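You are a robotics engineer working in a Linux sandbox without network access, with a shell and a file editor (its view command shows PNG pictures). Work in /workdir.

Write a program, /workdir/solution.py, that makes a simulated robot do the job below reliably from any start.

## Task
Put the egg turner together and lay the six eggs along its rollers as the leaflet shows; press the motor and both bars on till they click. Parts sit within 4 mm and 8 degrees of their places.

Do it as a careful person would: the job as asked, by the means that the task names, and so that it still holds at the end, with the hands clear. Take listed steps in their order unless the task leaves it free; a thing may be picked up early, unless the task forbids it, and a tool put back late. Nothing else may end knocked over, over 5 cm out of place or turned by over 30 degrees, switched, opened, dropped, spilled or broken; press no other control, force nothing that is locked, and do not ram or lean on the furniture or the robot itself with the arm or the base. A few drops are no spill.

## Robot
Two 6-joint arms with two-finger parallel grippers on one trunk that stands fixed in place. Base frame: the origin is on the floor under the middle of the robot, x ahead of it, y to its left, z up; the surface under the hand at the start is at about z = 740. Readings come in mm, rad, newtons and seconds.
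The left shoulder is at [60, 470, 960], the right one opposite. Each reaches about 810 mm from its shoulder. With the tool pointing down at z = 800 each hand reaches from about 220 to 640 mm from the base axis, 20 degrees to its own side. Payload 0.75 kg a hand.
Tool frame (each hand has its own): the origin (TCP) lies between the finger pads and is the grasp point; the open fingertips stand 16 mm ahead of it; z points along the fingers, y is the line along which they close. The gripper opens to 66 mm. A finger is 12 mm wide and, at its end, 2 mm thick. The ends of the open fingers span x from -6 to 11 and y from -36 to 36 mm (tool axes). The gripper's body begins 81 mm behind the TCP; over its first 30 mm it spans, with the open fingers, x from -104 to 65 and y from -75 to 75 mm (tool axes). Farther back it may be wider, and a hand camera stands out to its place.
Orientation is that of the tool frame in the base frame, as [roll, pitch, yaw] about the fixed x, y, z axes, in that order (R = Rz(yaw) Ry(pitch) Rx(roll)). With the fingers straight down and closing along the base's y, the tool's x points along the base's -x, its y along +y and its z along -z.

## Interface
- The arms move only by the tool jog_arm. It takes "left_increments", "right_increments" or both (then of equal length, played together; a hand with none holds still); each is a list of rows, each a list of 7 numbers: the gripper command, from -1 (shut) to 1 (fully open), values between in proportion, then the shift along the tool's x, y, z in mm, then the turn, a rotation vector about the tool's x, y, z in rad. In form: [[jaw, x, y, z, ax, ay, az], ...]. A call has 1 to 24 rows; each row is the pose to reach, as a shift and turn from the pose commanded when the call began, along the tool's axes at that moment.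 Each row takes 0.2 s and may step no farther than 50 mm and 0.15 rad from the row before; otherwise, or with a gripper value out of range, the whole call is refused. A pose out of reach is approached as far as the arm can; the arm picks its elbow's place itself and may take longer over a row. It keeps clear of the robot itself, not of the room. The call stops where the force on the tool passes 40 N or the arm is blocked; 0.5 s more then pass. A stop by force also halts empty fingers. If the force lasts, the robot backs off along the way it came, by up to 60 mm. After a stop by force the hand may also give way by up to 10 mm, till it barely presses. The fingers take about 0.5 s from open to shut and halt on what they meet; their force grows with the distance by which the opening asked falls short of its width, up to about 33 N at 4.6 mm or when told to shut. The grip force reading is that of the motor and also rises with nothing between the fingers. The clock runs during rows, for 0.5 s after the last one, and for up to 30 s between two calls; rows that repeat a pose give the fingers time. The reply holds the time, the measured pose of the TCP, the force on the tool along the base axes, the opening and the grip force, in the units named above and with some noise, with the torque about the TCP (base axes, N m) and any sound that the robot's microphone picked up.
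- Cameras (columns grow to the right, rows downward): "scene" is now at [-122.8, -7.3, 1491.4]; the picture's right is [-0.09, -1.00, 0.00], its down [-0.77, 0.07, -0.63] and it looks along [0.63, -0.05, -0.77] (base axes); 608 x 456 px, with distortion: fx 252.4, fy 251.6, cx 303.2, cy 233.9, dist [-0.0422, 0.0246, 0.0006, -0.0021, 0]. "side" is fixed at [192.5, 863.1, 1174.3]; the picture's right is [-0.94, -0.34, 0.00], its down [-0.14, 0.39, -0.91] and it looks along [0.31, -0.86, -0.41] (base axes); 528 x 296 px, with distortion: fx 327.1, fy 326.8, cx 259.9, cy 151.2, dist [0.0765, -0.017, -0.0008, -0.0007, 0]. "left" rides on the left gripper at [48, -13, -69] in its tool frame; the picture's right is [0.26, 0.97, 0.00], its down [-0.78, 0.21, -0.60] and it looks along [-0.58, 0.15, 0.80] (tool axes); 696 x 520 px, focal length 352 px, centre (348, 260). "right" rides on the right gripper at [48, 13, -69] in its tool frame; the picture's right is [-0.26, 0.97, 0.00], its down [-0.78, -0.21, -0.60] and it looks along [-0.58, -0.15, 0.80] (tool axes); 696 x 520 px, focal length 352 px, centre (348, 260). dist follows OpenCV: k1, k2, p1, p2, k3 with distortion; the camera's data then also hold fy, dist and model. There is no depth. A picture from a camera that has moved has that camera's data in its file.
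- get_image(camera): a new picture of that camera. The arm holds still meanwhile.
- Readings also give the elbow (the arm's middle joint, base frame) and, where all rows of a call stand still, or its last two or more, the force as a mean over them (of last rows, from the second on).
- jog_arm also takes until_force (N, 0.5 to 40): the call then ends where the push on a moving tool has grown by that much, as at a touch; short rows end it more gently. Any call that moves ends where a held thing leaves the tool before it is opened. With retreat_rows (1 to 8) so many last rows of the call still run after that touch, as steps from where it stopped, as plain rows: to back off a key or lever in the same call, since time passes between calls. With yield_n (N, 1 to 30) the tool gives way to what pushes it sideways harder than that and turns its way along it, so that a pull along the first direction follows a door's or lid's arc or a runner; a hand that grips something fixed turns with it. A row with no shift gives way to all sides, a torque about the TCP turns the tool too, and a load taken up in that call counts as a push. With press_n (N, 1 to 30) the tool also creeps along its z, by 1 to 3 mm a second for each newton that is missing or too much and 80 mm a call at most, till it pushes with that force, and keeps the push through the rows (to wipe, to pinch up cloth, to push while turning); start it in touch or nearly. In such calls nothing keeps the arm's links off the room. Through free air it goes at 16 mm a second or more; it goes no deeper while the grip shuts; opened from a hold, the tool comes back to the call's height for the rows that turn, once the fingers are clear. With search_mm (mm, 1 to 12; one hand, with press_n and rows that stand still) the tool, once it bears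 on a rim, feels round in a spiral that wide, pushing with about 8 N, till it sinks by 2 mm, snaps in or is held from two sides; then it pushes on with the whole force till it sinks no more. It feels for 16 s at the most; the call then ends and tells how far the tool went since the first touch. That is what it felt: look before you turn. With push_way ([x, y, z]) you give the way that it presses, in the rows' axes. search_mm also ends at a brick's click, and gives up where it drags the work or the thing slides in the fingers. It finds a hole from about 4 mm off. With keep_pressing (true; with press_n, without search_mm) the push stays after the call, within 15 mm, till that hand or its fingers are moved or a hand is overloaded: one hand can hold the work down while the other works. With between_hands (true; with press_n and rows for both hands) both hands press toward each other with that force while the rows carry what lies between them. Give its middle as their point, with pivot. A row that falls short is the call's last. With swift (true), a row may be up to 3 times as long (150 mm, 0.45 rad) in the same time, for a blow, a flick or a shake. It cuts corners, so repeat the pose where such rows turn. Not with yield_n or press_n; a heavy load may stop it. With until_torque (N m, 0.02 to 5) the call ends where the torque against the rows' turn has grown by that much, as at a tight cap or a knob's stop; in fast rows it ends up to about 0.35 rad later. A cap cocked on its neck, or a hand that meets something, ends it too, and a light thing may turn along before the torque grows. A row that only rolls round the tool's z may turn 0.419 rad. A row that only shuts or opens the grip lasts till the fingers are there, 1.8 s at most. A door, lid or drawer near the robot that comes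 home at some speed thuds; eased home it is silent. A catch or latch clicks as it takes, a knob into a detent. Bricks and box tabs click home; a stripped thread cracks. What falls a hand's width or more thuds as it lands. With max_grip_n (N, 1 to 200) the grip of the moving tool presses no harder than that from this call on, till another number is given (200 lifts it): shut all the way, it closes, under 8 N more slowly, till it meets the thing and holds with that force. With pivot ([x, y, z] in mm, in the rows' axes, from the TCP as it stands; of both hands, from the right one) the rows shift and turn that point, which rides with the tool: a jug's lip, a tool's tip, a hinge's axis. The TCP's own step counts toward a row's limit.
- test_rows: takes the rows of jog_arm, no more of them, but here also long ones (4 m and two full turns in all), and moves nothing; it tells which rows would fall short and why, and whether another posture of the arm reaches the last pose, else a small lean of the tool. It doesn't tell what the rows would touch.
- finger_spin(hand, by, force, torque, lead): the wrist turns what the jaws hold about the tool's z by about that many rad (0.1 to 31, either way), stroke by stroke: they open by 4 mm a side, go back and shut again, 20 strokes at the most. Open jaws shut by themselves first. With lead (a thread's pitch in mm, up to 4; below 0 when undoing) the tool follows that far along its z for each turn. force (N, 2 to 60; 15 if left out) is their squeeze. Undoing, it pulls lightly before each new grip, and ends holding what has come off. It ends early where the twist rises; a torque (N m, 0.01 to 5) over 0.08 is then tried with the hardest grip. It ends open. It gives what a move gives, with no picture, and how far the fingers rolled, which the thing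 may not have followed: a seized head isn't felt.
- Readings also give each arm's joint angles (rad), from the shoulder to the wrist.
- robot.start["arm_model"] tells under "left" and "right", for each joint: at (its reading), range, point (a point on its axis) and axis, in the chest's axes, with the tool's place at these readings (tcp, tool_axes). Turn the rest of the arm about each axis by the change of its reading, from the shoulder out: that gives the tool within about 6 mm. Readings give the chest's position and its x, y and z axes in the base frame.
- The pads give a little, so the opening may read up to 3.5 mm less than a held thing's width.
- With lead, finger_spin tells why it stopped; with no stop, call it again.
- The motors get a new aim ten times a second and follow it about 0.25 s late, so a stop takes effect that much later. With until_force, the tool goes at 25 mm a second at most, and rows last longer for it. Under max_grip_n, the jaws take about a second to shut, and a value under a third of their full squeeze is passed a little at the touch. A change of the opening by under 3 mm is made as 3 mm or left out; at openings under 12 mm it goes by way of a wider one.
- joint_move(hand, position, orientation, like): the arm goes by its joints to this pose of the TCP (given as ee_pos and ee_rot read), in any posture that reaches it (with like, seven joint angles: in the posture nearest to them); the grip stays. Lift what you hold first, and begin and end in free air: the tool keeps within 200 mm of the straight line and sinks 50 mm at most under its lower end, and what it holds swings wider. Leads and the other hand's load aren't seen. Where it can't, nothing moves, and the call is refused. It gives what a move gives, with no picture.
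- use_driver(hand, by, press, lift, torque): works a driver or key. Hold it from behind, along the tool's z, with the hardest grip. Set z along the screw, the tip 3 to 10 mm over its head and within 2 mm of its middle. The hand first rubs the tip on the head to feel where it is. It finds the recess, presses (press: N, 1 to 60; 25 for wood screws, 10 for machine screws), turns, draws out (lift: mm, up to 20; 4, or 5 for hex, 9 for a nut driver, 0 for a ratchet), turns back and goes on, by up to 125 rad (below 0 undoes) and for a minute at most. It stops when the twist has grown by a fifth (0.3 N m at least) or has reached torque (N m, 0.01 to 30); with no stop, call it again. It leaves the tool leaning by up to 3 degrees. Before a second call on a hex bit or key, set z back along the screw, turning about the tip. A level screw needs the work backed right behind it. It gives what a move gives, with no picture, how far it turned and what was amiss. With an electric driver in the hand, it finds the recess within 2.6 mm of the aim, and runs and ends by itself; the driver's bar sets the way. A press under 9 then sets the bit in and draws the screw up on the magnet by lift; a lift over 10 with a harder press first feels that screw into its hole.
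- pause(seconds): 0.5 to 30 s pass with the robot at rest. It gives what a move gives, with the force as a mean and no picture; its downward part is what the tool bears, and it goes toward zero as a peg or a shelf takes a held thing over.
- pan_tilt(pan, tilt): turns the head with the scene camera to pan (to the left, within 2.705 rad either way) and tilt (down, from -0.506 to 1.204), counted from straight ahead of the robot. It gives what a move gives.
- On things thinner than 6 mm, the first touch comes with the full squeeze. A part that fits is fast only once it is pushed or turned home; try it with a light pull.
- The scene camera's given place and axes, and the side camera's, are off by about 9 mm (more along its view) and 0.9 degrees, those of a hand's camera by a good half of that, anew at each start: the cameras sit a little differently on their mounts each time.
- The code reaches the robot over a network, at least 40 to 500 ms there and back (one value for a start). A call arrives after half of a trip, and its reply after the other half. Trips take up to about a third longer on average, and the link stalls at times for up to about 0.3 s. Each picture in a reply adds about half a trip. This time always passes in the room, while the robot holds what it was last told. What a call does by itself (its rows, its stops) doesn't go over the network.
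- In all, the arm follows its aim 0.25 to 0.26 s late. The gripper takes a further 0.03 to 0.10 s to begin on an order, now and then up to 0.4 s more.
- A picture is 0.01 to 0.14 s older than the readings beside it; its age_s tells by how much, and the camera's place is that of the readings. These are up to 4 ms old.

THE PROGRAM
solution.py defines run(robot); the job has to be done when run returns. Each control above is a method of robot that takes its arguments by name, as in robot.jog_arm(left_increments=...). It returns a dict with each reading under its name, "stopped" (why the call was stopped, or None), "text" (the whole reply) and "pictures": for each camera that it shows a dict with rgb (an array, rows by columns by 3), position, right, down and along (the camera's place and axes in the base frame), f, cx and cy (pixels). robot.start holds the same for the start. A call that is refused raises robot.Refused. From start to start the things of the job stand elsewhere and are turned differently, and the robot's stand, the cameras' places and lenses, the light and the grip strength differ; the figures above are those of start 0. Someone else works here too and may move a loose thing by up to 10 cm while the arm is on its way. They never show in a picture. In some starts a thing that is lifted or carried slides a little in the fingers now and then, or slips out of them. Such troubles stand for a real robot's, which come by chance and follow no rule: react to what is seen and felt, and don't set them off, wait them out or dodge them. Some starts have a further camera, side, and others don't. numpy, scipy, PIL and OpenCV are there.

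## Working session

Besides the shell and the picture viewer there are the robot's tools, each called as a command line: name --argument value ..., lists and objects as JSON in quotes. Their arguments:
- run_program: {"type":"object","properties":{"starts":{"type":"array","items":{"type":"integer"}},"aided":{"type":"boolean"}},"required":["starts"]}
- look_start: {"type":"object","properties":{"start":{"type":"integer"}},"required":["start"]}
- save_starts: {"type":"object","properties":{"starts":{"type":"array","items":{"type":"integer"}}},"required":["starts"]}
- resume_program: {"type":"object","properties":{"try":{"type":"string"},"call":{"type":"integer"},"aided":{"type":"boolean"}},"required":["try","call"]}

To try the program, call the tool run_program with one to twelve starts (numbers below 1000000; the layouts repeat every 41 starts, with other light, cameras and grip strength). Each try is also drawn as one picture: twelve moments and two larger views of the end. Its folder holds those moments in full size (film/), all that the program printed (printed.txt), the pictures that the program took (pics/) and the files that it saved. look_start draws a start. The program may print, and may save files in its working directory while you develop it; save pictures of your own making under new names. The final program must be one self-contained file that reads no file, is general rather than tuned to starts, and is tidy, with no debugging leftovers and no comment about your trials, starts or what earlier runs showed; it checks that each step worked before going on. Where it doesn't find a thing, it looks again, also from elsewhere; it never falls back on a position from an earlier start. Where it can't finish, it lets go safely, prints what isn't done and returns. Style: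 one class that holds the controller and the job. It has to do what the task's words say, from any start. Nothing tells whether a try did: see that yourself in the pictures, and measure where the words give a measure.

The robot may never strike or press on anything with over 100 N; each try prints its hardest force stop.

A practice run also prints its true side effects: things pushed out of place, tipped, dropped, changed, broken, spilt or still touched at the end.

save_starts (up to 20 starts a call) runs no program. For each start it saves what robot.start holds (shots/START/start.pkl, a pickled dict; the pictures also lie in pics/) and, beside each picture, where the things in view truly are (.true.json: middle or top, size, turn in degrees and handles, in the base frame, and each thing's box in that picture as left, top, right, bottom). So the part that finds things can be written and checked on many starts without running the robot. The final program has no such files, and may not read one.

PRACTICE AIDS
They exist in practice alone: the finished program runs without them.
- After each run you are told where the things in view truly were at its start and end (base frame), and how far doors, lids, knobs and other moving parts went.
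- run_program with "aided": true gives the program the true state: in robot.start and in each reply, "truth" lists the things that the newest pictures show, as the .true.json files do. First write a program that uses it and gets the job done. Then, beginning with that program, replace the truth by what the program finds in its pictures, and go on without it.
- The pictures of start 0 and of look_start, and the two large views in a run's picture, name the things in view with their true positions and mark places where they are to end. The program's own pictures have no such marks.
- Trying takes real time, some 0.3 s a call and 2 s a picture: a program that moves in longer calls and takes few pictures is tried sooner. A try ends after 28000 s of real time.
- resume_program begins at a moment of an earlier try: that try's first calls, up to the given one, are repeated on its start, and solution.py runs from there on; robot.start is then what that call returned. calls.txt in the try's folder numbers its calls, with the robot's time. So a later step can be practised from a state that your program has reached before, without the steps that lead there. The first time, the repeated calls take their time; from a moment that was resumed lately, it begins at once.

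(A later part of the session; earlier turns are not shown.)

```bash
cd /workdir && ls runs/051_start908 | head -50; ls runs/051_start908/views | wc -l; grep -n "slipped" runs/051_start908/log.txt | head; grep -n "wide bar" runs/051_start908/log.txt | sed -n 1,60p | cut -c1-220; cat pv.py; cat rv.py
```

```text
calls.txt
data.pkl
film
film.png
log.txt
printed.txt
solution.py
state1071.pkl
state1212.pkl
state132.pkl
state1356.pkl
state162.pkl
state252.pkl
state295.pkl
state322.pkl
state348.pkl
state377.pkl
state407.pkl
state443.pkl
state496.pkl
state645.pkl
state70.pkl
state789.pkl
state930.pkl
state99.pkl
views
423
1781:    !! the wide bar slipped out of the fingers
1782:  !! the wide bar slipped out of the fingers
1783:!! STEP Lost the wide bar slipped out of the fingers 
143:  FOUND wide bar[ 316.4 -186.6  740.8] x [1.0, 0.03, 0.0] TRUE [313, -187, 747] yaw 91 tilt 0
759:  FOUND wide bar[ 316.3 -186.6  740.9] x [1.0, 0.03, 0.0] TRUE [313, -187, 747] yaw 91 tilt 0
1052:  see_part wide bar[ 316.3 -186.6  740.9] [V77] 4 (t=836)
1053:    refit F48 wide bar V77 s0.00 n0 [0. 0. 0.] [0. 0. 0.]
1055:  SEEN False wide bar[ 316.3 -186.6  740.9] x [1.0, 0.03, 0.0] seat None TRUE [313, -187, 747] yaw 91 tilt 0
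1714:PLAN at call 496 wide bar move(right wide bar[ 316.3 -186.6  740.9] [ 529.2 -100.8  784.3] g29 c0.9 pick0.1 o42 place0.5 l0.5) seat0 0.2s
1715:pick move(right wide bar[ 316.3 -186.6  740.9] [ 529.2 -100.8  784.3] g29 c0.9 pick0.1 o42 place0.5 l0.5) seat0 (t=1202)
1725:  recognise wide bar[ 316.3 -186.6  740.9] V107 (t=1209)
1726:    refit F97 wide bar V107 s1.00 n387 [ 0.2 -0.4  1.1] [-0.  -0.1 -0.1]
1727:    see_part wide bar[ 316.3 -186.6  740.9] [V107] 6 
1728:      refit F98 wide bar V107 s1.00 n387 [ 0.2 -0.4  1.1] [-0.  -0.1 -0.1]
1730:    SEEN True wide bar[ 316.6 -187.   740.2] x [1.0, 0.03, -0.0] seat None TRUE [313, -187, 747] yaw 91 tilt 0
1740:  see_part wide bar[ 316.6 -187.   740.2] [V108] 4 (t=1219)
1741:    refit F99 wide bar V108 s0.96 n53 [ 0.1 -0.4  0.4] [0.  0.  0.1]
1743:  SEEN True wide bar[ 316.9 -187.4  740. ] x [1.0, 0.03, 0.0] seat None TRUE [313, -187, 747] yaw 91 tilt 0
1751:  see_part wide bar[ 316.9 -187.4  740. ] [V109] 2 (t=1225)
1752:    refit F100 wide bar V109 s1.00 n163 [-0.7  0.4  0.9] [ 0.1  0.  -0.1]
1754:  SEEN True wide bar[ 316.4 -187.4  740.2] x [1.0, 0.03, 0.0] seat None TRUE [313, -187, 747] yaw 91 tilt 0
1773:    refit F101 wide bar V110 s0.99 n139 [0.2 0.5 0.6] [-0.   0.   0.2]
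1781:    !! the wide bar slipped out of the fingers
1782:  !! the wide bar slipped out of the fingers
1783:!! STEP Lost the wide bar slipped out of the fingers 
2096:  FOUND wide bar[ 323.1 -176.8  746.5] x [0.98, 0.04, -0.18] TRUE [332, -176, 755] yaw 92 tilt 90
2097:PLAN at call 645 wide bar move(right wide bar[ 323.1 -176.8  746.5] [ 529.4 -100.6  784.3] g65 c2.1 pick0.4 o45 place0.4 l0.5) seat0 0.2s
2098:pick move(right wide bar[ 323.1 -176.8  746.5] [ 529.4 -100.6  784.3] g65 c2.1 pick0.4 o45 place0.4 l0.5) seat0 (t=1530)
2109:  recognise wide bar[ 323.1 -176.8  746.5] V160 (t=1549)
2110:    refit F109 wide bar V160 s0.49 n387 [ 2.9 -0.3  9.6] [-0.2 -0.3 -0.1]
2111:    see_part wide bar[ 328.4 -177.   753.6] [V160] 6 
2112:      refit F110 wide bar V160 s0.70 n387 [-0.1  0.   0.4] [ 0.   0.4 -0. ]
2114:    SEEN True wide bar[ 328.3 -177.   754.1] x [-1.0, -0.04, -0.01] seat None TRUE [332, -176, 755] yaw 92 tilt 90
2124:  see_part wide bar[ 328.3 -177.   754.1] [V161] 4 (t=1559)
2125:    refit F111 wide bar V161 s0.41 n51 [ 0.1  0.2 -1.9] [ 0.1 -0.  -0.3]
2127:  SEEN False wide bar[ 328.3 -177.   754.1] x [-1.0, -0.04, -0.01] seat None TRUE [332, -176, 755] yaw 92 tilt 90
2138:  see_part wide bar[ 328.3 -177.   754.1] [V162] 2 (t=1572)
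2139:    refit F112 wide bar V162 s0.52 n161 [-0.4  1.9  1.7] [0.3 0.  0. ]
2141:  SEEN False wide bar[ 328.3 -177.   754.1] x [-1.0, -0.04, -0.01] seat None TRUE [332, -176, 755] yaw 92 tilt 90
2142:  !! the wide bar is not where it was
2143:!! STEP Lost the wide bar is not where it was 
2454:  FOUND wide bar[ 324.1 -176.3  752.4] x [0.98, 0.04, -0.18] TRUE [332, -176, 755] yaw 92 tilt 90
2455:PLAN at call 789 wide bar move(right wide bar[ 324.1 -176.3  752.4] [ 529.5 -100.7  784.3] g29 c1.9 pick1.1 o40 place0.5 l0.5) seat0 0.2s
2456:pick move(right wide bar[ 324.1 -176.3  752.4] [ 529.5 -100.7  784.3] g29 c1.9 pick1.1 o40 place0.5 l0.5) seat0 (t=1865)
2467:  recognise wide bar[ 324.1 -176.3  752.4] V212 (t=1880)
2468:    refit F121 wide bar V212 s0.48 n385 [2.6 0.4 0.1] [ 0.  -0.2  0.8]
2469:    see_part wide bar[ 330.1 -176.2  756.4] [V212] 6 
2470:      refit F122 wide bar V212 s0.72 n387 [-0.  0. -0.] [0.1 0.1 0. ]
2472:    SEEN True wide bar[ 330.1 -176.2  756.4] x [-0.99, -0.04, -0.14] seat None TRUE [332, -176, 755] yaw 92 tilt 90
2482:  see_part wide bar[ 330.1 -176.2  756.4] [V213] 4 (t=1890)
2483:    refit F123 wide bar V213 s0.49 n52 [-0.1 -0.1 -2.3] [-0.1  0.  -0.1]
2485:  SEEN False wide bar[ 330.1 -176.2  756.4] x [-0.99, -0.04, -0.14] seat None TRUE [332, -176, 755] yaw 92 tilt 90
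2493:  see_part wide bar[ 330.1 -176.2  756.4] [V214] 2 (t=1896)
2494:    refit F124 wide bar V214 s0.54 n177 [-0.8  1.1 -0.5] [ 0.2  0.1 -0.1]
2496:  SEEN False wide bar[ 330.1 -176.2  756.4] x [-0.99, -0.04, -0.14] seat None TRUE [332, -176, 755] yaw 92 tilt 90
2497:  !! the wide bar is not where it was
2498:!! STEP Lost the wide bar is not where it was 
2810:  FOUND wide bar[ 329.8 -178.2  744.5] x [0.98, 0.05, 0.2] TRUE [332, -176, 755] yaw 92 tilt 90
2811:PLAN at call 930 wide bar move(right wide bar[ 329.8 -178.2  744.5] [ 529.4 -100.5  784.3] g29 c1.3 pick0.5 o45 place0.5 l0.5) seat0 0.2s
2812:pick move(right wide bar[ 329.8 -178.2  744.5] [ 529.4 -100.5  784.3] g29 c1.3 pick0.5 o45 place0.5 l0.5) seat0 (t=2189)
2823:  recognise wide bar[ 329.8 -178.2  744.5] V264 (t=2203)
2824:    refit F134 wide bar V264 s0.72 n387 [ 2.8  2.3 -3.9] [-0.2  2.  -0.3]
2825:    see_part wide bar[ 329.8 -178.2  744.5] [V264] 6 
import sys,cv2,glob,numpy as np
run=sys.argv[1];cols=int(sys.argv[2]);ims=[]
fs=sorted([x for x in glob.glob(f'runs/{run}/pics/*.png') if not x.split('/')[-1].startswith('000')],key=lambda x:int(x.split('/')[-1].split('_')[0]))
calls=[l.split()[0] for l in open(f'runs/{run}/calls.txt') if 'get_image' in l]
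print(len(fs),len(calls))
idx=[]
for a in sys.argv[3:]:
    idx+=list(range(len(fs)))[slice(*[int(x) if x else None for x in a.split(':')])] if ':' in a else [int(a)]
for n in idx:
    f=fs[n]
    im=cv2.imread(f);im=(255*(im/255.)**0.75).astype(np.uint8)
    w=1600//cols;im=cv2.resize(im,(w,w*520//696),interpolation=cv2.INTER_AREA)
    cv2.putText(im,f'#{n} c{calls[n] if len(fs)==len(calls) else "?"} '+f.split('/')[-1],(5,18),0,.5,(0,255,255),2);ims.append(im)
while len(ims)%cols: ims.append(ims[0]*0)
cv2.imwrite('v/a.png',np.vstack([np.hstack(ims[i:i+cols]) for i in range(0,len(ims),cols)]))
from dv import *
from ld import show,gam
import sys
ALL={k.name:k for k in (*KINDS,FRAME_KIND,HOLDERS_KIND)}
def load(run):
    D=pickle.load(open(f'runs/{run}/data.pkl','rb'));D['run']=run;return D
def view(D,n):
    d=D['views'][n]
    if 'v' not in d:
        d['v']=Record(rgb=cv2.imdecode(d['rgb'],1) if 'rgb' in d else cv2.imread(f"runs/{D['run']}/views/{n}.png"),camera=d['camera'],blocked=blind_spots(d['mount'],d['opening']),arm=d['hand'],hand=d['hand'],n=n,table=d.get('table',BROWN))
    return d['v']
def fitim(D,k,s=None,crop=400,at=None):
    f=D['fits'][k];v=view(D,f['views'][-1]);own=ALL[f['kind']];at=f['at'] if at is None else at
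    size=np.linalg.norm(own.model.corners-own.middle,axis=1).max()*2.4*352/np.linalg.norm(v.camera[:3,3]-at[:3,3])
    s=s or float(np.clip(crop/size,crop/520,3))
    return label(draw(v,[(own.model,at)],s,.7,crop,[(ALL[n].model,p) for n,p in f['others']]),'F%d V%d %.2f'%(k,f['views'][-1],f['score']))
if __name__=='__main__':
    D=load(sys.argv[1]);ims=[]
    for a in sys.argv[2:]:
        if a[0]=='V': ims.append(label(gam(view(D,int(a[1:])).rgb),a))
        else: ims.append(fitim(D,int(a[1:])))
    show(ims,'a',2 if any(a[0]=='V' for a in sys.argv[2:]) else 4)
```

```bash
cd /workdir && cat src/b_shape.py src/c_vision.py | head -270; sed -n 1,70p src/a_math.py
```

```text
# ---------------------------------------------------------------- shapes made of convex pieces

MOST_FACES = 16


def convex(corners, step=2.5):
    """A convex piece: its face planes, and points along its edges with the two faces that meet there."""
    corners = np.asarray(corners, float)
    hull = ConvexHull(corners)
    edges = []
    for a, (face, others) in enumerate(zip(hull.simplices, hull.neighbors)):
        for k, b in enumerate(others):
            normals = hull.equations[[a, b], :3]
            if a < b and normals[0] @ normals[1] < 0.97:
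                start, end = corners[np.sort(np.delete(face, k))]
                count = max(1, int(np.linalg.norm(end - start) / step + 0.37))
                edges += [(start + (end - start) * (i + 0.5) / count, unit(end - start), *normals) for i in range(count)]
    return Record(corners=[corners], planes=[np.unique(hull.equations.round(5), axis=0)],
                  edges=np.array(edges), rims=np.zeros((0, 2, 3)), walls=np.zeros((0, 9)))


def box(xs, ys, zs):
    return convex(list(product(xs, ys, zs)))


def circle(at, place, radius, step=2.0):
    angles = np.linspace(0, 2 * np.pi, max(12, int(2 * np.pi * radius / step + 0.37)), endpoint=False)
    out = np.c_[0 * angles, np.cos(angles), np.sin(angles)]
    return np.stack([apply(at, out * radius + X * place), np.cross(X, out) @ at[:3, :3].T], 1)


def lathe(profile, at=np.eye(4), rims=(), smooth=False, step=2.0):
    """A body of revolution about the x axis of at. Profile and extra rims are (x, radius) pairs."""
    profile = np.array(profile, float)
    around = np.linspace(0, 2 * np.pi, MOST_FACES - 2, endpoint=False)
    out = np.c_[0 * around, np.cos(around), np.sin(around)]
    piece = Record(corners=[], planes=[], edges=np.zeros((0, 4, 3)), walls=[])
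    for (x0, r0), (x1, r1) in zip(profile, profile[1:]):
        if x1 > x0:
            piece.corners.append(apply(at, np.r_[out * r0 + X * x0, out * r1 + X * x1]))
            piece.planes.append(np.unique(ConvexHull(piece.corners[-1]).equations.round(4), axis=0))
            count = max(1, int(np.hypot(x1 - x0, r1 - r0) / step + 0.37))
            for share in (np.arange(count) + 0.5) / count:
                middle = apply(at, X * (x0 + (x1 - x0) * share))
                piece.walls.append([*middle, *at[:3, 0], r0 + (r1 - r0) * share, (r1 - r0) / (x1 - x0), 0])
    rings = [circle(at, *rim) for rim in [*rims, *([] if smooth else profile)]]
    piece.rims, piece.walls = np.concatenate([np.zeros((0, 2, 3)), *rings]), np.array(piece.walls)
    return piece


def upright(x, y, z=0):
    return pose((x, y, z), along(Z, -X))


def solids_of(corners, planes):
    faces = np.tile([0.0, 0, 0, -1e3], (len(planes), max(map(len, planes)), 1))
    for slot, own in zip(faces, planes):
        slot[:len(own)] = own
    middles = np.array([(c.min(0) + c.max(0)) / 2 for c in corners])
    radii = np.array([np.linalg.norm(c - m, axis=1).max() for c, m in zip(corners, middles)])
    return Record(faces=faces, middles=middles, radii=radii)


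def shape(*pieces, marks=()):
    """Join pieces; edges that a neighbouring piece continues flush are no edges of the whole."""
    corners = [c for piece in pieces for c in piece.corners]
    solids = solids_of(corners, [p for piece in pieces for p in piece.planes])
    edges = np.concatenate([piece.edges for piece in pieces])
    if len(edges):
        at, first, second = edges[:, 0], edges[:, 2], edges[:, 3]
        one, other, both = (distance(solids, at + 0.3 * unit(way)) < 0
                            for way in (first - second, second - first, first + second))
        edges = edges[((one == other) & ~both) | ((one != other) & both)]
    lines = np.concatenate([edges[:, :2], *[piece.rims for piece in pieces], *marks])
    return Record(solids=solids, lines=lines, walls=np.concatenate([piece.walls for piece in pieces]),
                  corners=np.concatenate(corners), hulls=corners)


def distance(solids, points, beyond=30.0):
    """How far each point lies outside the solids (never overestimated, capped at beyond)."""
    gaps = np.linalg.norm(points[:, None] - solids.middles, axis=2) - solids.radii
    point, solid = np.nonzero(gaps < beyond)
    faces = solids.faces[solid]
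    out = np.full(len(points), beyond)
    depth = (np.einsum("nmk,nk->nm", faces[..., :3], points[point]) + faces[..., 3]).max(1)
    np.minimum.at(out, point, np.maximum(depth, gaps[point, solid]))
    return out


def hidden(solids, eye, points, skin=0.25):
    """Which points have a solid between them and the eye."""
    rays, to_middle = unit(points - eye), solids.middles - eye
    aside = (to_middle ** 2).sum(1) - (rays @ to_middle.T) ** 2
    point, solid = np.nonzero(aside < solids.radii ** 2)
    faces = solids.faces[solid]
    at_eye = (solids.faces[..., :3] @ eye + solids.faces[..., 3])[solid] + skin
    at_point = np.einsum("nmk,nk->nm", faces[..., :3], points[point]) + faces[..., 3] + skin
    cross = at_point / (at_point - at_eye + 1e-9)
    enter = np.where(at_point > 0, np.where(at_eye > 0, 2, cross), 0).max(1)
    leave = np.where((at_point <= 0) & (at_eye > 0), cross, 1).min(1)
    out = np.zeros(len(points), bool)
    out[point[enter < leave]] = True
    return out


def outline(model, eye):
    """Points and directions of all the lines that a shape shows to an eye, hidden ones included."""
    middle, axis, radius, slope = model.walls[:, :3], model.walls[:, 3:6], model.walls[:, 6:7], model.walls[:, 7:8]
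    ahead = ((eye - middle) * axis).sum(1, keepdims=True)
    toward = eye - middle - ahead * axis
    cos = (radius + slope * ahead) / (np.linalg.norm(toward, axis=1, keepdims=True) + 1e-9)
    grazed = np.abs(cos[:, 0]) < 1
    toward, sin = unit(toward), np.sqrt(1 - np.minimum(cos ** 2, 1))
    lines = [model.lines]
    for side in (-1, 1):
        out = cos * toward + side * sin * np.cross(axis, toward)
        points = middle + radius * out
        lines.append(np.stack([points, unit(np.cross(out - slope * axis, points - eye))], 1)[grazed])
    lines = np.concatenate(lines)
    return lines[:, 0], lines[:, 1]


# ---------------------------------------------------------------- fitting shapes to pictures

FOCAL, CENTRE, SIZE = 352.0, np.array([348.0, 260.0]), (696, 520)


def pixels(points):
    return points[..., :2] / np.maximum(points[..., 2:], 1.0) * FOCAL + CENTRE


def sample(image, spots):
    spots = np.ascontiguousarray(spots, np.float32)
    flat = spots if spots.ndim == 3 else spots[:, None]
    values = cv2.remap(image, flat, None, cv2.INTER_LINEAR, borderMode=cv2.BORDER_REPLICATE)
    return values if spots.ndim == 3 else values[:, 0]


def slopes(image, blur):
    image = cv2.GaussianBlur(image, (0, 0), blur)
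    return cv2.Sobel(image, cv2.CV_32F, 1, 0, scale=1 / 8), cv2.Sobel(image, cv2.CV_32F, 0, 1, scale=1 / 8)


@lru_cache(maxsize=6)
def view_slopes(view, colour):
    """The slopes of a picture, or of one colour's map in it."""
    if colour:
        return slopes(colour_map(view, colour) * 100, 1.2)
    return slopes(np.sqrt(view.rgb.astype(np.float32) + 10) * 16, 0.8)


def rimmed(mask):
    return np.pad(mask[2:-2, 2:-2], 2, constant_values=1)


def silhouette(model, seen, grow=0):
    """The mask of a shape whose pose in the camera's axes is seen."""
    mask = np.zeros(SIZE[::-1], np.uint8)
    for hull in model.hulls:
        points = apply(seen, hull)
        front, back = points[points[:, 2] > 2], points[points[:, 2] <= 2]
        if len(front):
            share = (front[:, None, 2:] - 2) / (front[:, None, 2:] - back[:, 2:])
            cut = (front[:, None] + share * (back - front[:, None])).reshape(-1, 3)
            polygon = cv2.convexHull(pixels(np.r_[front, cut]).astype(np.float32))
            cv2.fillConvexPoly(mask, np.round(polygon * 8).astype(np.int32), 1, shift=3)
    return cv2.dilate(mask, np.ones((2 * grow + 1,) * 2, np.uint8)) if grow else mask


def contour(model, at, view, others=(), most=900):
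    """The visible line points of a shape: in its own axes, in pixels, and their normals in the picture."""
    seen = inverse(view.camera) @ at
    eye = inverse(seen)[:3, 3]
    points, ways = outline(model, eye)
    ahead = apply(seen, points)
    spots = pixels(ahead)
    ways = pixels(ahead + 0.1 * ways @ seen[:3, :3].T) - spots
    column, row = np.clip(spots.round().astype(int), 0, np.array(SIZE) - 1).T
    index = np.nonzero((ahead[:, 2] > 10) & (view.blocked[row, column] == 0)
                       & (np.linalg.norm(ways, axis=1) * ahead[:, 2] > 0.02 * FOCAL))[0]
    index = index[::len(index) // (2 * most) + 1]
    index = index[~hidden(model.solids, eye, points[index])]
    for other, other_at in others:
        index = index[~hidden(other.solids, apply(inverse(other_at), view.camera[:3, 3]),
                              apply(inverse(other_at) @ at, points[index]), skin=-0.5)]
    return Record(index=index, points=points[index], spots=spots[index], depth=ahead[index, 2],
                  normals=unit(ways[index])[:, ::-1] * [1, -1], eye=eye, seen=seen)


def outward(model, line):
    """+1 or -1 where a line point lies on the silhouette and its normal points out or in, else 0."""
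    aside = 0.9 * line.normals @ line.seen[:2, :3]
    hits = [hidden(model.solids, line.eye, line.eye + 4 * (line.points + side * aside - line.eye), 0) for side in (-1, 1)]
    return hits[0].astype(int) - hits[1]


def edge_profiles(view, line, reach, colour, signs):
    """Edge strength along each normal, and where its peaks lie."""
    steps = np.arange(-reach - 1, reach + 2)
    path = line.spots[:, None] + line.normals[:, None] * steps[:, None]
    beside = line.normals[:, None, ::-1] * [1, -1]
    across = 0
    for shift in (-1.5, 0, 1.5):
        dx, dy = (sample(s, path + shift * beside).reshape(*path.shape[:2], -1) for s in view_slopes(view, colour))
        across = across + (dx * line.normals[:, None, :1] + dy * line.normals[:, None, 1:]) / 3
    strength = np.maximum(-signs[:, None] * across[..., 0], 0) if colour else np.linalg.norm(across, axis=2)
    before, middle, after = strength[:, :-2], strength[:, 1:-1], strength[:, 2:]
    peak = (middle >= before) & (middle > after) & (middle > 1.2) & (sample(view.blocked, path[:, 1:-1]) == 0)
    where = steps[1:-1] + 0.5 * (before - after) / np.minimum(before - 2 * middle + after, -1e-6)
    return np.where(peak, where, 0), np.where(peak, np.minimum(middle / 8, 1), 0)


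def matches(where, strength, expected, spread):
    """Softly assign each line point to the edges near its expected offset."""
    odds = strength * np.exp(-0.5 * ((where - expected[:, None]) / spread) ** 2)
    total = odds.sum(1)
    return (odds * where).sum(1) / (total + 1e-9), total / (total + 0.25)


def fit(model, at, views, loose, reaches=(12, 5, 3), others=(), colour=None, axes=np.eye(3), prior=None):
    """Move a shape onto its edges in pictures. Loose says how far (mm, rad) it may be from prior along axes.

    With a colour, only the silhouette in that colour's map counts. The result holds the pose, the share of the
    visible lines that found an edge (score) and lie right on it (sharp), their number, and what they tell of the pose.
    """
    prior = at if prior is None else prior
    turn = np.kron(np.eye(2), axes)
    stiffness = turn @ np.diag(1 / np.square(loose)) @ turn.T
    result = Record(at=at, score=0.0, sharp=0.0, count=0, information=np.zeros((6, 6)))
    for reach in reaches:
        lines = []
        for view in views:
            line = contour(model, at, view, others, 900 // len(views))
            signs = outward(model, line) if colour and len(line.index) else np.ones(len(line.index))
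            keep = signs != 0
            if keep.sum() >= 8:
                line = Record(points=line.points[keep], spots=line.spots[keep], normals=line.normals[keep])
                profiles = edge_profiles(view, line, reach, colour, signs[keep])
                lines.append((line.points, line.spots, line.normals, np.tile(view.camera, (keep.sum(), 1, 1)), *profiles))
        if not lines:
            return result
        points, spots, normals, cameras, where, strength = map(np.concatenate, zip(*lines))
        for spread in np.geomspace(reach / 1.6, max(reach / 4, 0.8), 6):
            world = apply(at, points)
            ahead = np.einsum("nij,ni->nj", cameras[:, :3, :3], world - cameras[:, :3, 3])
            now = ((pixels(ahead) - spots) * normals).sum(1)
            target, weight = matches(where, strength, now, spread)
            push = np.c_[normals, -(normals * ahead[:, :2]).sum(1) / ahead[:, 2]] * FOCAL / ahead[:, 2:]
            push = np.einsum("nij,nj->ni", cameras[:, :3, :3], push)
            rates = np.c_[push, np.cross(world - at[:3, 3], push)]
            information = rates.T @ (rates * weight[:, None]) / (4 + spread ** 2)
            pull = rates.T @ (weight * (target - now)) / (4 + spread ** 2)
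            at = nudged(at, np.linalg.solve(information + stiffness, 1.3 * pull + stiffness @ offset(at, prior)))
        miss, strong = np.abs(where - now[:, None]), np.minimum(strength / 0.3, 1)
        result = Record(at=at, score=(strong * (miss < 1.3)).max(1).mean(), count=len(miss), information=information,
                        sharp=(strong * np.exp(-2 * miss ** 2)).max(1).mean())
    return result
"""Put the egg turner together and lay the eggs on its rollers.

The hand cameras first calibrate both arms on the frame and the racks. Each part is then found by its colour and edges,
carried by the hand that suits it best (by way of a free spot where need be), and checked in its seat, in the leaflet's
order: idler gears, rollers, motor, wide bar, narrow bar, thermometer, eggs.
"""
from functools import lru_cache
from itertools import product

import cv2
import numpy as np
from scipy.optimize import least_squares
from scipy.spatial import ConvexHull
from scipy.spatial.transform import Rotation

X, Y, Z = np.eye(3)
TABLE = 740.0


class Record:
    """A bundle of named values."""

    def __init__(self, **values):
        vars(self).update(values)


class Trouble(Exception):
    """A step did not work out."""


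class Lost(Trouble):
    """Something has to be looked for anew."""


# ---------------------------------------------------------------- poses (4 x 4, mm)

def unit(v):
    return v / (np.linalg.norm(v, axis=-1, keepdims=True) + 1e-12)


def pose(place=(0, 0, 0), axes=None):
    out = np.eye(4)
    out[:3, 3] = place
    if axes is not None:
        out[:3, :3] = axes
    return out


def spin(vector):
    return cv2.Rodrigues(np.asarray(vector, float))[0]


def turn_of(axes):
    return Rotation.from_matrix(axes[:3, :3]).as_rotvec()


def screw(step):
    return pose(step[:3], spin(step[3:]))


def inverse(at):
    return pose(-at[:3, :3].T @ at[:3, 3], at[:3, :3].T)


def apply(at, points):
    return points @ at[:3, :3].T + at[:3, 3]


def shifted(at, by):
    return pose(at[:3, 3] + by, at[:3, :3])
```

```bash
cd /workdir && python rv.py 051_start908 V160 V161 V162 V108 && grep -h "narrow bar" -A40 runs/051_start*/log.txt | grep -A1 "set_jaws .* 0 200" | grep "#" | head -20
```

```text
    #183 jog_arm l 1 F [0.1 0.4 3.4] w 26.6 33.1  
    #420 jog_arm l 1 F [-0.9  1.3  4.1] w 14.9 32.8  
    #506 jog_arm l 1 F [-1.   0.2  2.5] w 14.8 33.2  
    #538 jog_arm l 1 F [-1.8  2.   2.6] w 14.8 33.2  
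    #468 jog_arm l 1 F [-1.7  1.7  3.4] w 14.7 33.5  
    #177 jog_arm l 1 F [-0.  -0.7  2.8] w 26.6 31.9  
    #205 jog_arm l 1 F [-0.2  0.4  3.5] w 26.6 32.0  
    #232 jog_arm l 1 F [ 1.1 -0.7  6. ] w 26.6 32.5  
    #265 jog_arm l 1 F [ 1.8 -1.3  6.1] w 26.6 32.0  
    #423 jog_arm l 1 F [-1.3 -0.4  4.1] w 14.7 31.9  
    #418 jog_arm l 1 F [ 1.5 -1.4  3.8] w 26.5 33.1  
    #225 jog_arm r 1 F [0.9 3.7 5.5] w 26.4 32.7  
    #465 jog_arm l 1 F [-1.8  2.8  4.6] w 14.9 33.3  
    #153 jog_arm l 1 F [-1.   0.2  5.3] w 9.6 33.3  
    #441 jog_arm l 1 F [-1.8  1.6  3.9] w 14.8 32.9  
```

View /workdir/v/a.png

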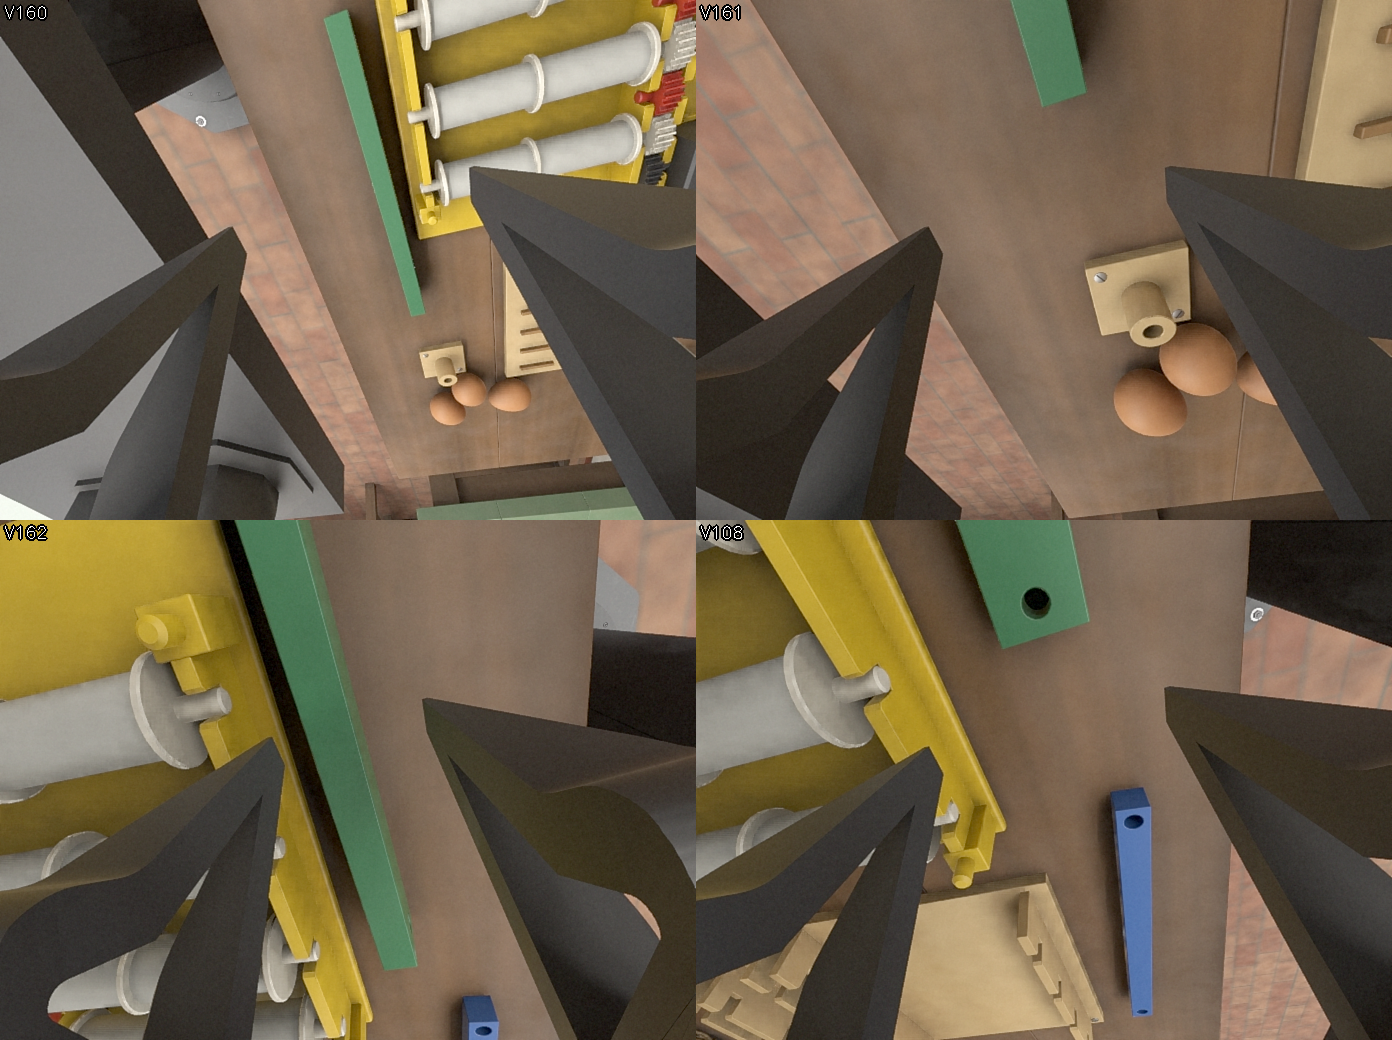

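```bash
cd /workdir && rm -rf old/src051 && cp -r src old/src051 && cat ed.py && cat dv.py | head -40 && sed -n 70,167p src/a_math.py
```

```text
def sub(path, old, new):
    path='/workdir/'+path; s=open(path).read(); assert s.count(old)==1,(path,old[:60],s.count(old)); open(path,'w').write(s.replace(old,new))
def cut(path, start, end, new):
    path='/workdir/'+path; s=open(path).read(); assert s.count(start)==1,(path,start,s.count(start)); a=s.index(start); b=s.index(end,a+1) if end else len(s); open(path,'w').write(s[:a]+new+s[b:])
import pickle,numpy as np,cv2,time
from lib import *
from mont import mont
np.set_printoptions(precision=2,suppress=True,linewidth=170)
def draw(view,items,s=1.0,gamma=.7,crop=None,others=()):
    im=cv2.resize((255*(view.rgb/255.)**gamma).astype(np.uint8),None,fx=s,fy=s,interpolation=cv2.INTER_CUBIC)
    allu=[]
    for m,at in items:
        l=contour(m,at,view,others,most=100000);u=(l.spots+.5)*s-.5;t=l.normals[:,::-1]*[1,-1];allu.append(u)
        for a,b in zip(u,t): cv2.line(im,tuple(np.round((a-b*1.2)*16).astype(int).tolist()),tuple(np.round((a+b*1.2)*16).astype(int).tolist()),(0,60,255) if im[int(a[1]),int(a[0])].sum()>250 else (0,255,255),1,cv2.LINE_AA,4)
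    if crop:
        u=np.concatenate(allu); c=((u.min(0)+u.max(0))/2).astype(int) if len(u) else np.array([348*s,260*s],int)
        x=int(np.clip(c[0]-crop//2,0,im.shape[1]-crop));y=int(np.clip(c[1]-crop//2,0,im.shape[0]-crop));im=im[y:y+crop,x:x+crop]
    return np.ascontiguousarray(im)
def label(im,t): cv2.putText(im,str(t),(4,18),0,.55,(0,0,0),3);cv2.putText(im,str(t),(4,18),0,.55,(255,255,255),1);return im
def ba(make,g,free,obs,reach,its=3,prior=1.,loose=(30,30,30,.3,.3,.3),verbose=True):
    """obs: list of dict(view, at, key, pre=fn(g) optional, make optional). Observations with the same key share a pose correction (in camera axes)."""
    keys=sorted({o['key'] for o in obs});n=len(free)+6*len(keys);M=[]
    cache={}
    def mod(o,k):
        kk=(o.get('arg'),k)
        if kk not in cache:
            gg=g if k is None else {**g,k:g[k]+1e-2}
            cache[kk]=make(gg,o['arg']) if 'arg' in o else make(gg)
        return cache[kk]
    for o in obs:
        v=o['view'];m=mod(o,None);l=contour(m,o['at'],v,o.get('others',()),most=2000)
        if len(l.index)<8: continue
        w,s=edge_profiles(v,l,reach);ah=apply(l.seen,l.points);J=[]
        P0=outline(m,l.eye)[0]
        for k in free:
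            P=outline(mod(o,k),l.eye)[0]
            if len(P)!=len(P0): J.append(np.zeros(len(ah)));continue
            d=P[l.index]-l.points; d[np.linalg.norm(d,axis=1)>1.5]=0
            J.append(((pixels(apply(l.seen,l.points+d))-l.spots)*l.normals).sum(1)/1e-2)
        push=np.c_[l.normals,-(l.normals*ah[:,:2]).sum(1)/ah[:,2]]*FOCAL/ah[:,2:]
        J=np.c_[np.array(J).T.reshape(len(ah),-1),push,np.cross(ah-[0,0,100],push)]
        M.append((np.r_[np.arange(len(free)),len(free)+6*keys.index(o['key'])+np.arange(6)].astype(int),J,w,s,o))
    x=np.zeros(n);K=np.diag(np.r_[np.full(len(free),prior),np.tile(1/np.square(loose),len(keys))])
    for sp in np.geomspace(reach/1.6,max(reach/4,.8),8):
    return pose(at[:3, 3] + by, at[:3, :3])


def nudged(at, step):
    """Shift a pose and turn it about its own origin, both along the outer axes."""
    return pose(at[:3, 3] + step[:3], spin(step[3:]) @ at[:3, :3])


def offset(start, end):
    """The step that nudges start onto end."""
    return np.r_[end[:3, 3] - start[:3, 3], turn_of(end[:3, :3] @ start[:3, :3].T)]


def along(axis, up=Z):
    """Axes whose x is axis and whose z is as near to up as that allows."""
    axis = unit(np.asarray(axis, float))
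    side = np.cross(up, axis)
    side = unit(side if np.linalg.norm(side) > 1e-6 else np.cross(axis, X if abs(axis[0]) < 0.9 else Y))
    return np.c_[axis, side, np.cross(axis, side)]


# ---------------------------------------------------------------- arm kinematics

LOWEST = np.array([-3.05, -1.81, 0.21, -3.05, 0.05, -3.05])
HIGHEST = np.array([3.05, 1.22, 3.1, 3.05, 2.19, 3.05])
WORK_LOWEST = np.array([-1.0, -1.0, 0.45, -1.6, 0.25, -2.85])
WORK_HIGHEST = np.array([1.7, 1.228, 2.7, 1.6, 2.05, 2.85])
SHOULDER = {"left": np.array([60.0, 470, 960]), "right": np.array([60.0, -470, 960])}
MIRROR = {"left": np.array([-1, 1, 1, -1, 1, -1]), "right": np.ones(6)}
UPPER_ARM, FOREARM, HAND_LENGTH = np.array([60.0, 0, 300]), 300.0, 199.7


def forward(hand, joints):
    q = joints * MIRROR[hand]
    upper = spin(Z * q[0]) @ spin(Y * q[1])
    fore = upper @ spin(Y * q[2])
    tool = fore @ spin(Z * q[3]) @ spin(Y * q[4]) @ spin(Z * q[5])
    return pose(SHOULDER[hand] + upper @ UPPER_ARM + fore[:, 2] * FOREARM + tool[:, 2] * HAND_LENGTH, tool)


def backward(hand, tools):
    """Elbow-up joint angles for one tool pose or a stack of them; NaN where out of reach."""
    wrist = tools[..., :3, 3] - tools[..., :3, 2] * HAND_LENGTH - SHOULDER[hand]
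    span, upper = np.linalg.norm(wrist, axis=-1), np.linalg.norm(UPPER_ARM)
    yaw = np.arctan2(wrist[..., 1], wrist[..., 0])
    dip = np.arccos(wrist[..., 2] / span)
    with np.errstate(invalid="ignore"):
        shoulder = dip - np.arccos((upper ** 2 + span ** 2 - FOREARM ** 2) / (2 * upper * span))
        fore = dip + np.arccos((FOREARM ** 2 + span ** 2 - upper ** 2) / (2 * FOREARM * span))
    shoulder = shoulder - np.arctan2(UPPER_ARM[0], UPPER_ARM[2])
    cy, sy, cf, sf = np.cos(yaw), np.sin(yaw), np.cos(fore), np.sin(fore)
    rows = [np.stack(r, -1) for r in ((cy * cf, sy * cf, -sf), (-sy, cy, 0 * cy), (cy * sf, sy * sf, cf))]
    m = np.stack(rows, -2) @ tools[..., :3, :3]
    wrist_joints = (np.arctan2(m[..., 1, 2], m[..., 0, 2]), np.arccos(np.clip(m[..., 2, 2], -1, 1)),
                    np.arctan2(m[..., 2, 1], -m[..., 2, 0]))
    return np.stack([yaw, shoulder, fore - shoulder, *wrist_joints], -1) * MIRROR[hand]


def jacobian(hand, joints):
    """How the tool moves (mm, rad) for each joint."""
    now = forward(hand, joints)
    return np.array([offset(now, forward(hand, joints + 1e-5 * e)) / 1e-5 for e in np.eye(6)]).T


def pose_for(arm, joints):
    """Where the tool truly is at these readings of the joints."""
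    return shifted(forward(arm.hand, joints + arm.zero), arm.base)


def joints_for(arm, tools):
    """What the joints read with the tool truly at a pose, or at each of several."""
    return backward(arm.hand, pose(-arm.base) @ tools) - arm.zero


def strain(arm, tools):
    """How awkward tool poses are for an arm; infinite where it cannot work."""
    q = joints_for(arm, tools)
    room = np.minimum(q - WORK_LOWEST, WORK_HIGHEST - q)
    with np.errstate(invalid="ignore"):
        cost = (np.maximum(1 - room / [0.3, 0.14, 0.3, 0.5, 0.35, 0.5], 0) ** 2 * [1, 3, 1, 1, 1.5, 1]).sum(-1)
        return np.where((room > 0).all(-1), cost + 0.1 * q[..., 3] ** 2, np.inf)


def wobble(arm, tools):
    """Strain for fine work: a nearly straight elbow also magnifies the scatter of the arm's aim."""
    bend = joints_for(arm, tools)[..., 2] - np.arctan2(UPPER_ARM[0], UPPER_ARM[2])
    return strain(arm, tools) + np.nan_to_num(0.3 / np.tan(np.clip(bend, 0.2, np.pi / 2)) ** 2)


SOFTNESS = np.array([0.8, 4, 4, 1.2, 5, 2.3]) / 1000  # a joint's friction is all there after so long a move


def lag(hand, joints, sense):
    """How far the joints rest beyond their command, by sag and by friction against the sense of their last motion."""
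    reach = np.linalg.norm(forward(hand, joints)[:2, 3] - SHOULDER[hand][:2])
    band = np.array([2.8, 1 + 0.035 * reach, 7, 3.2, 3.7, 4.7])
    sag = np.array([0, max(3, 0.025 * reach - 7.5) + band[1], 5.5 * np.sin(joints[1] + joints[2]), 0, 1.3, 0])
    return (sag - band * sense) / 1000
```

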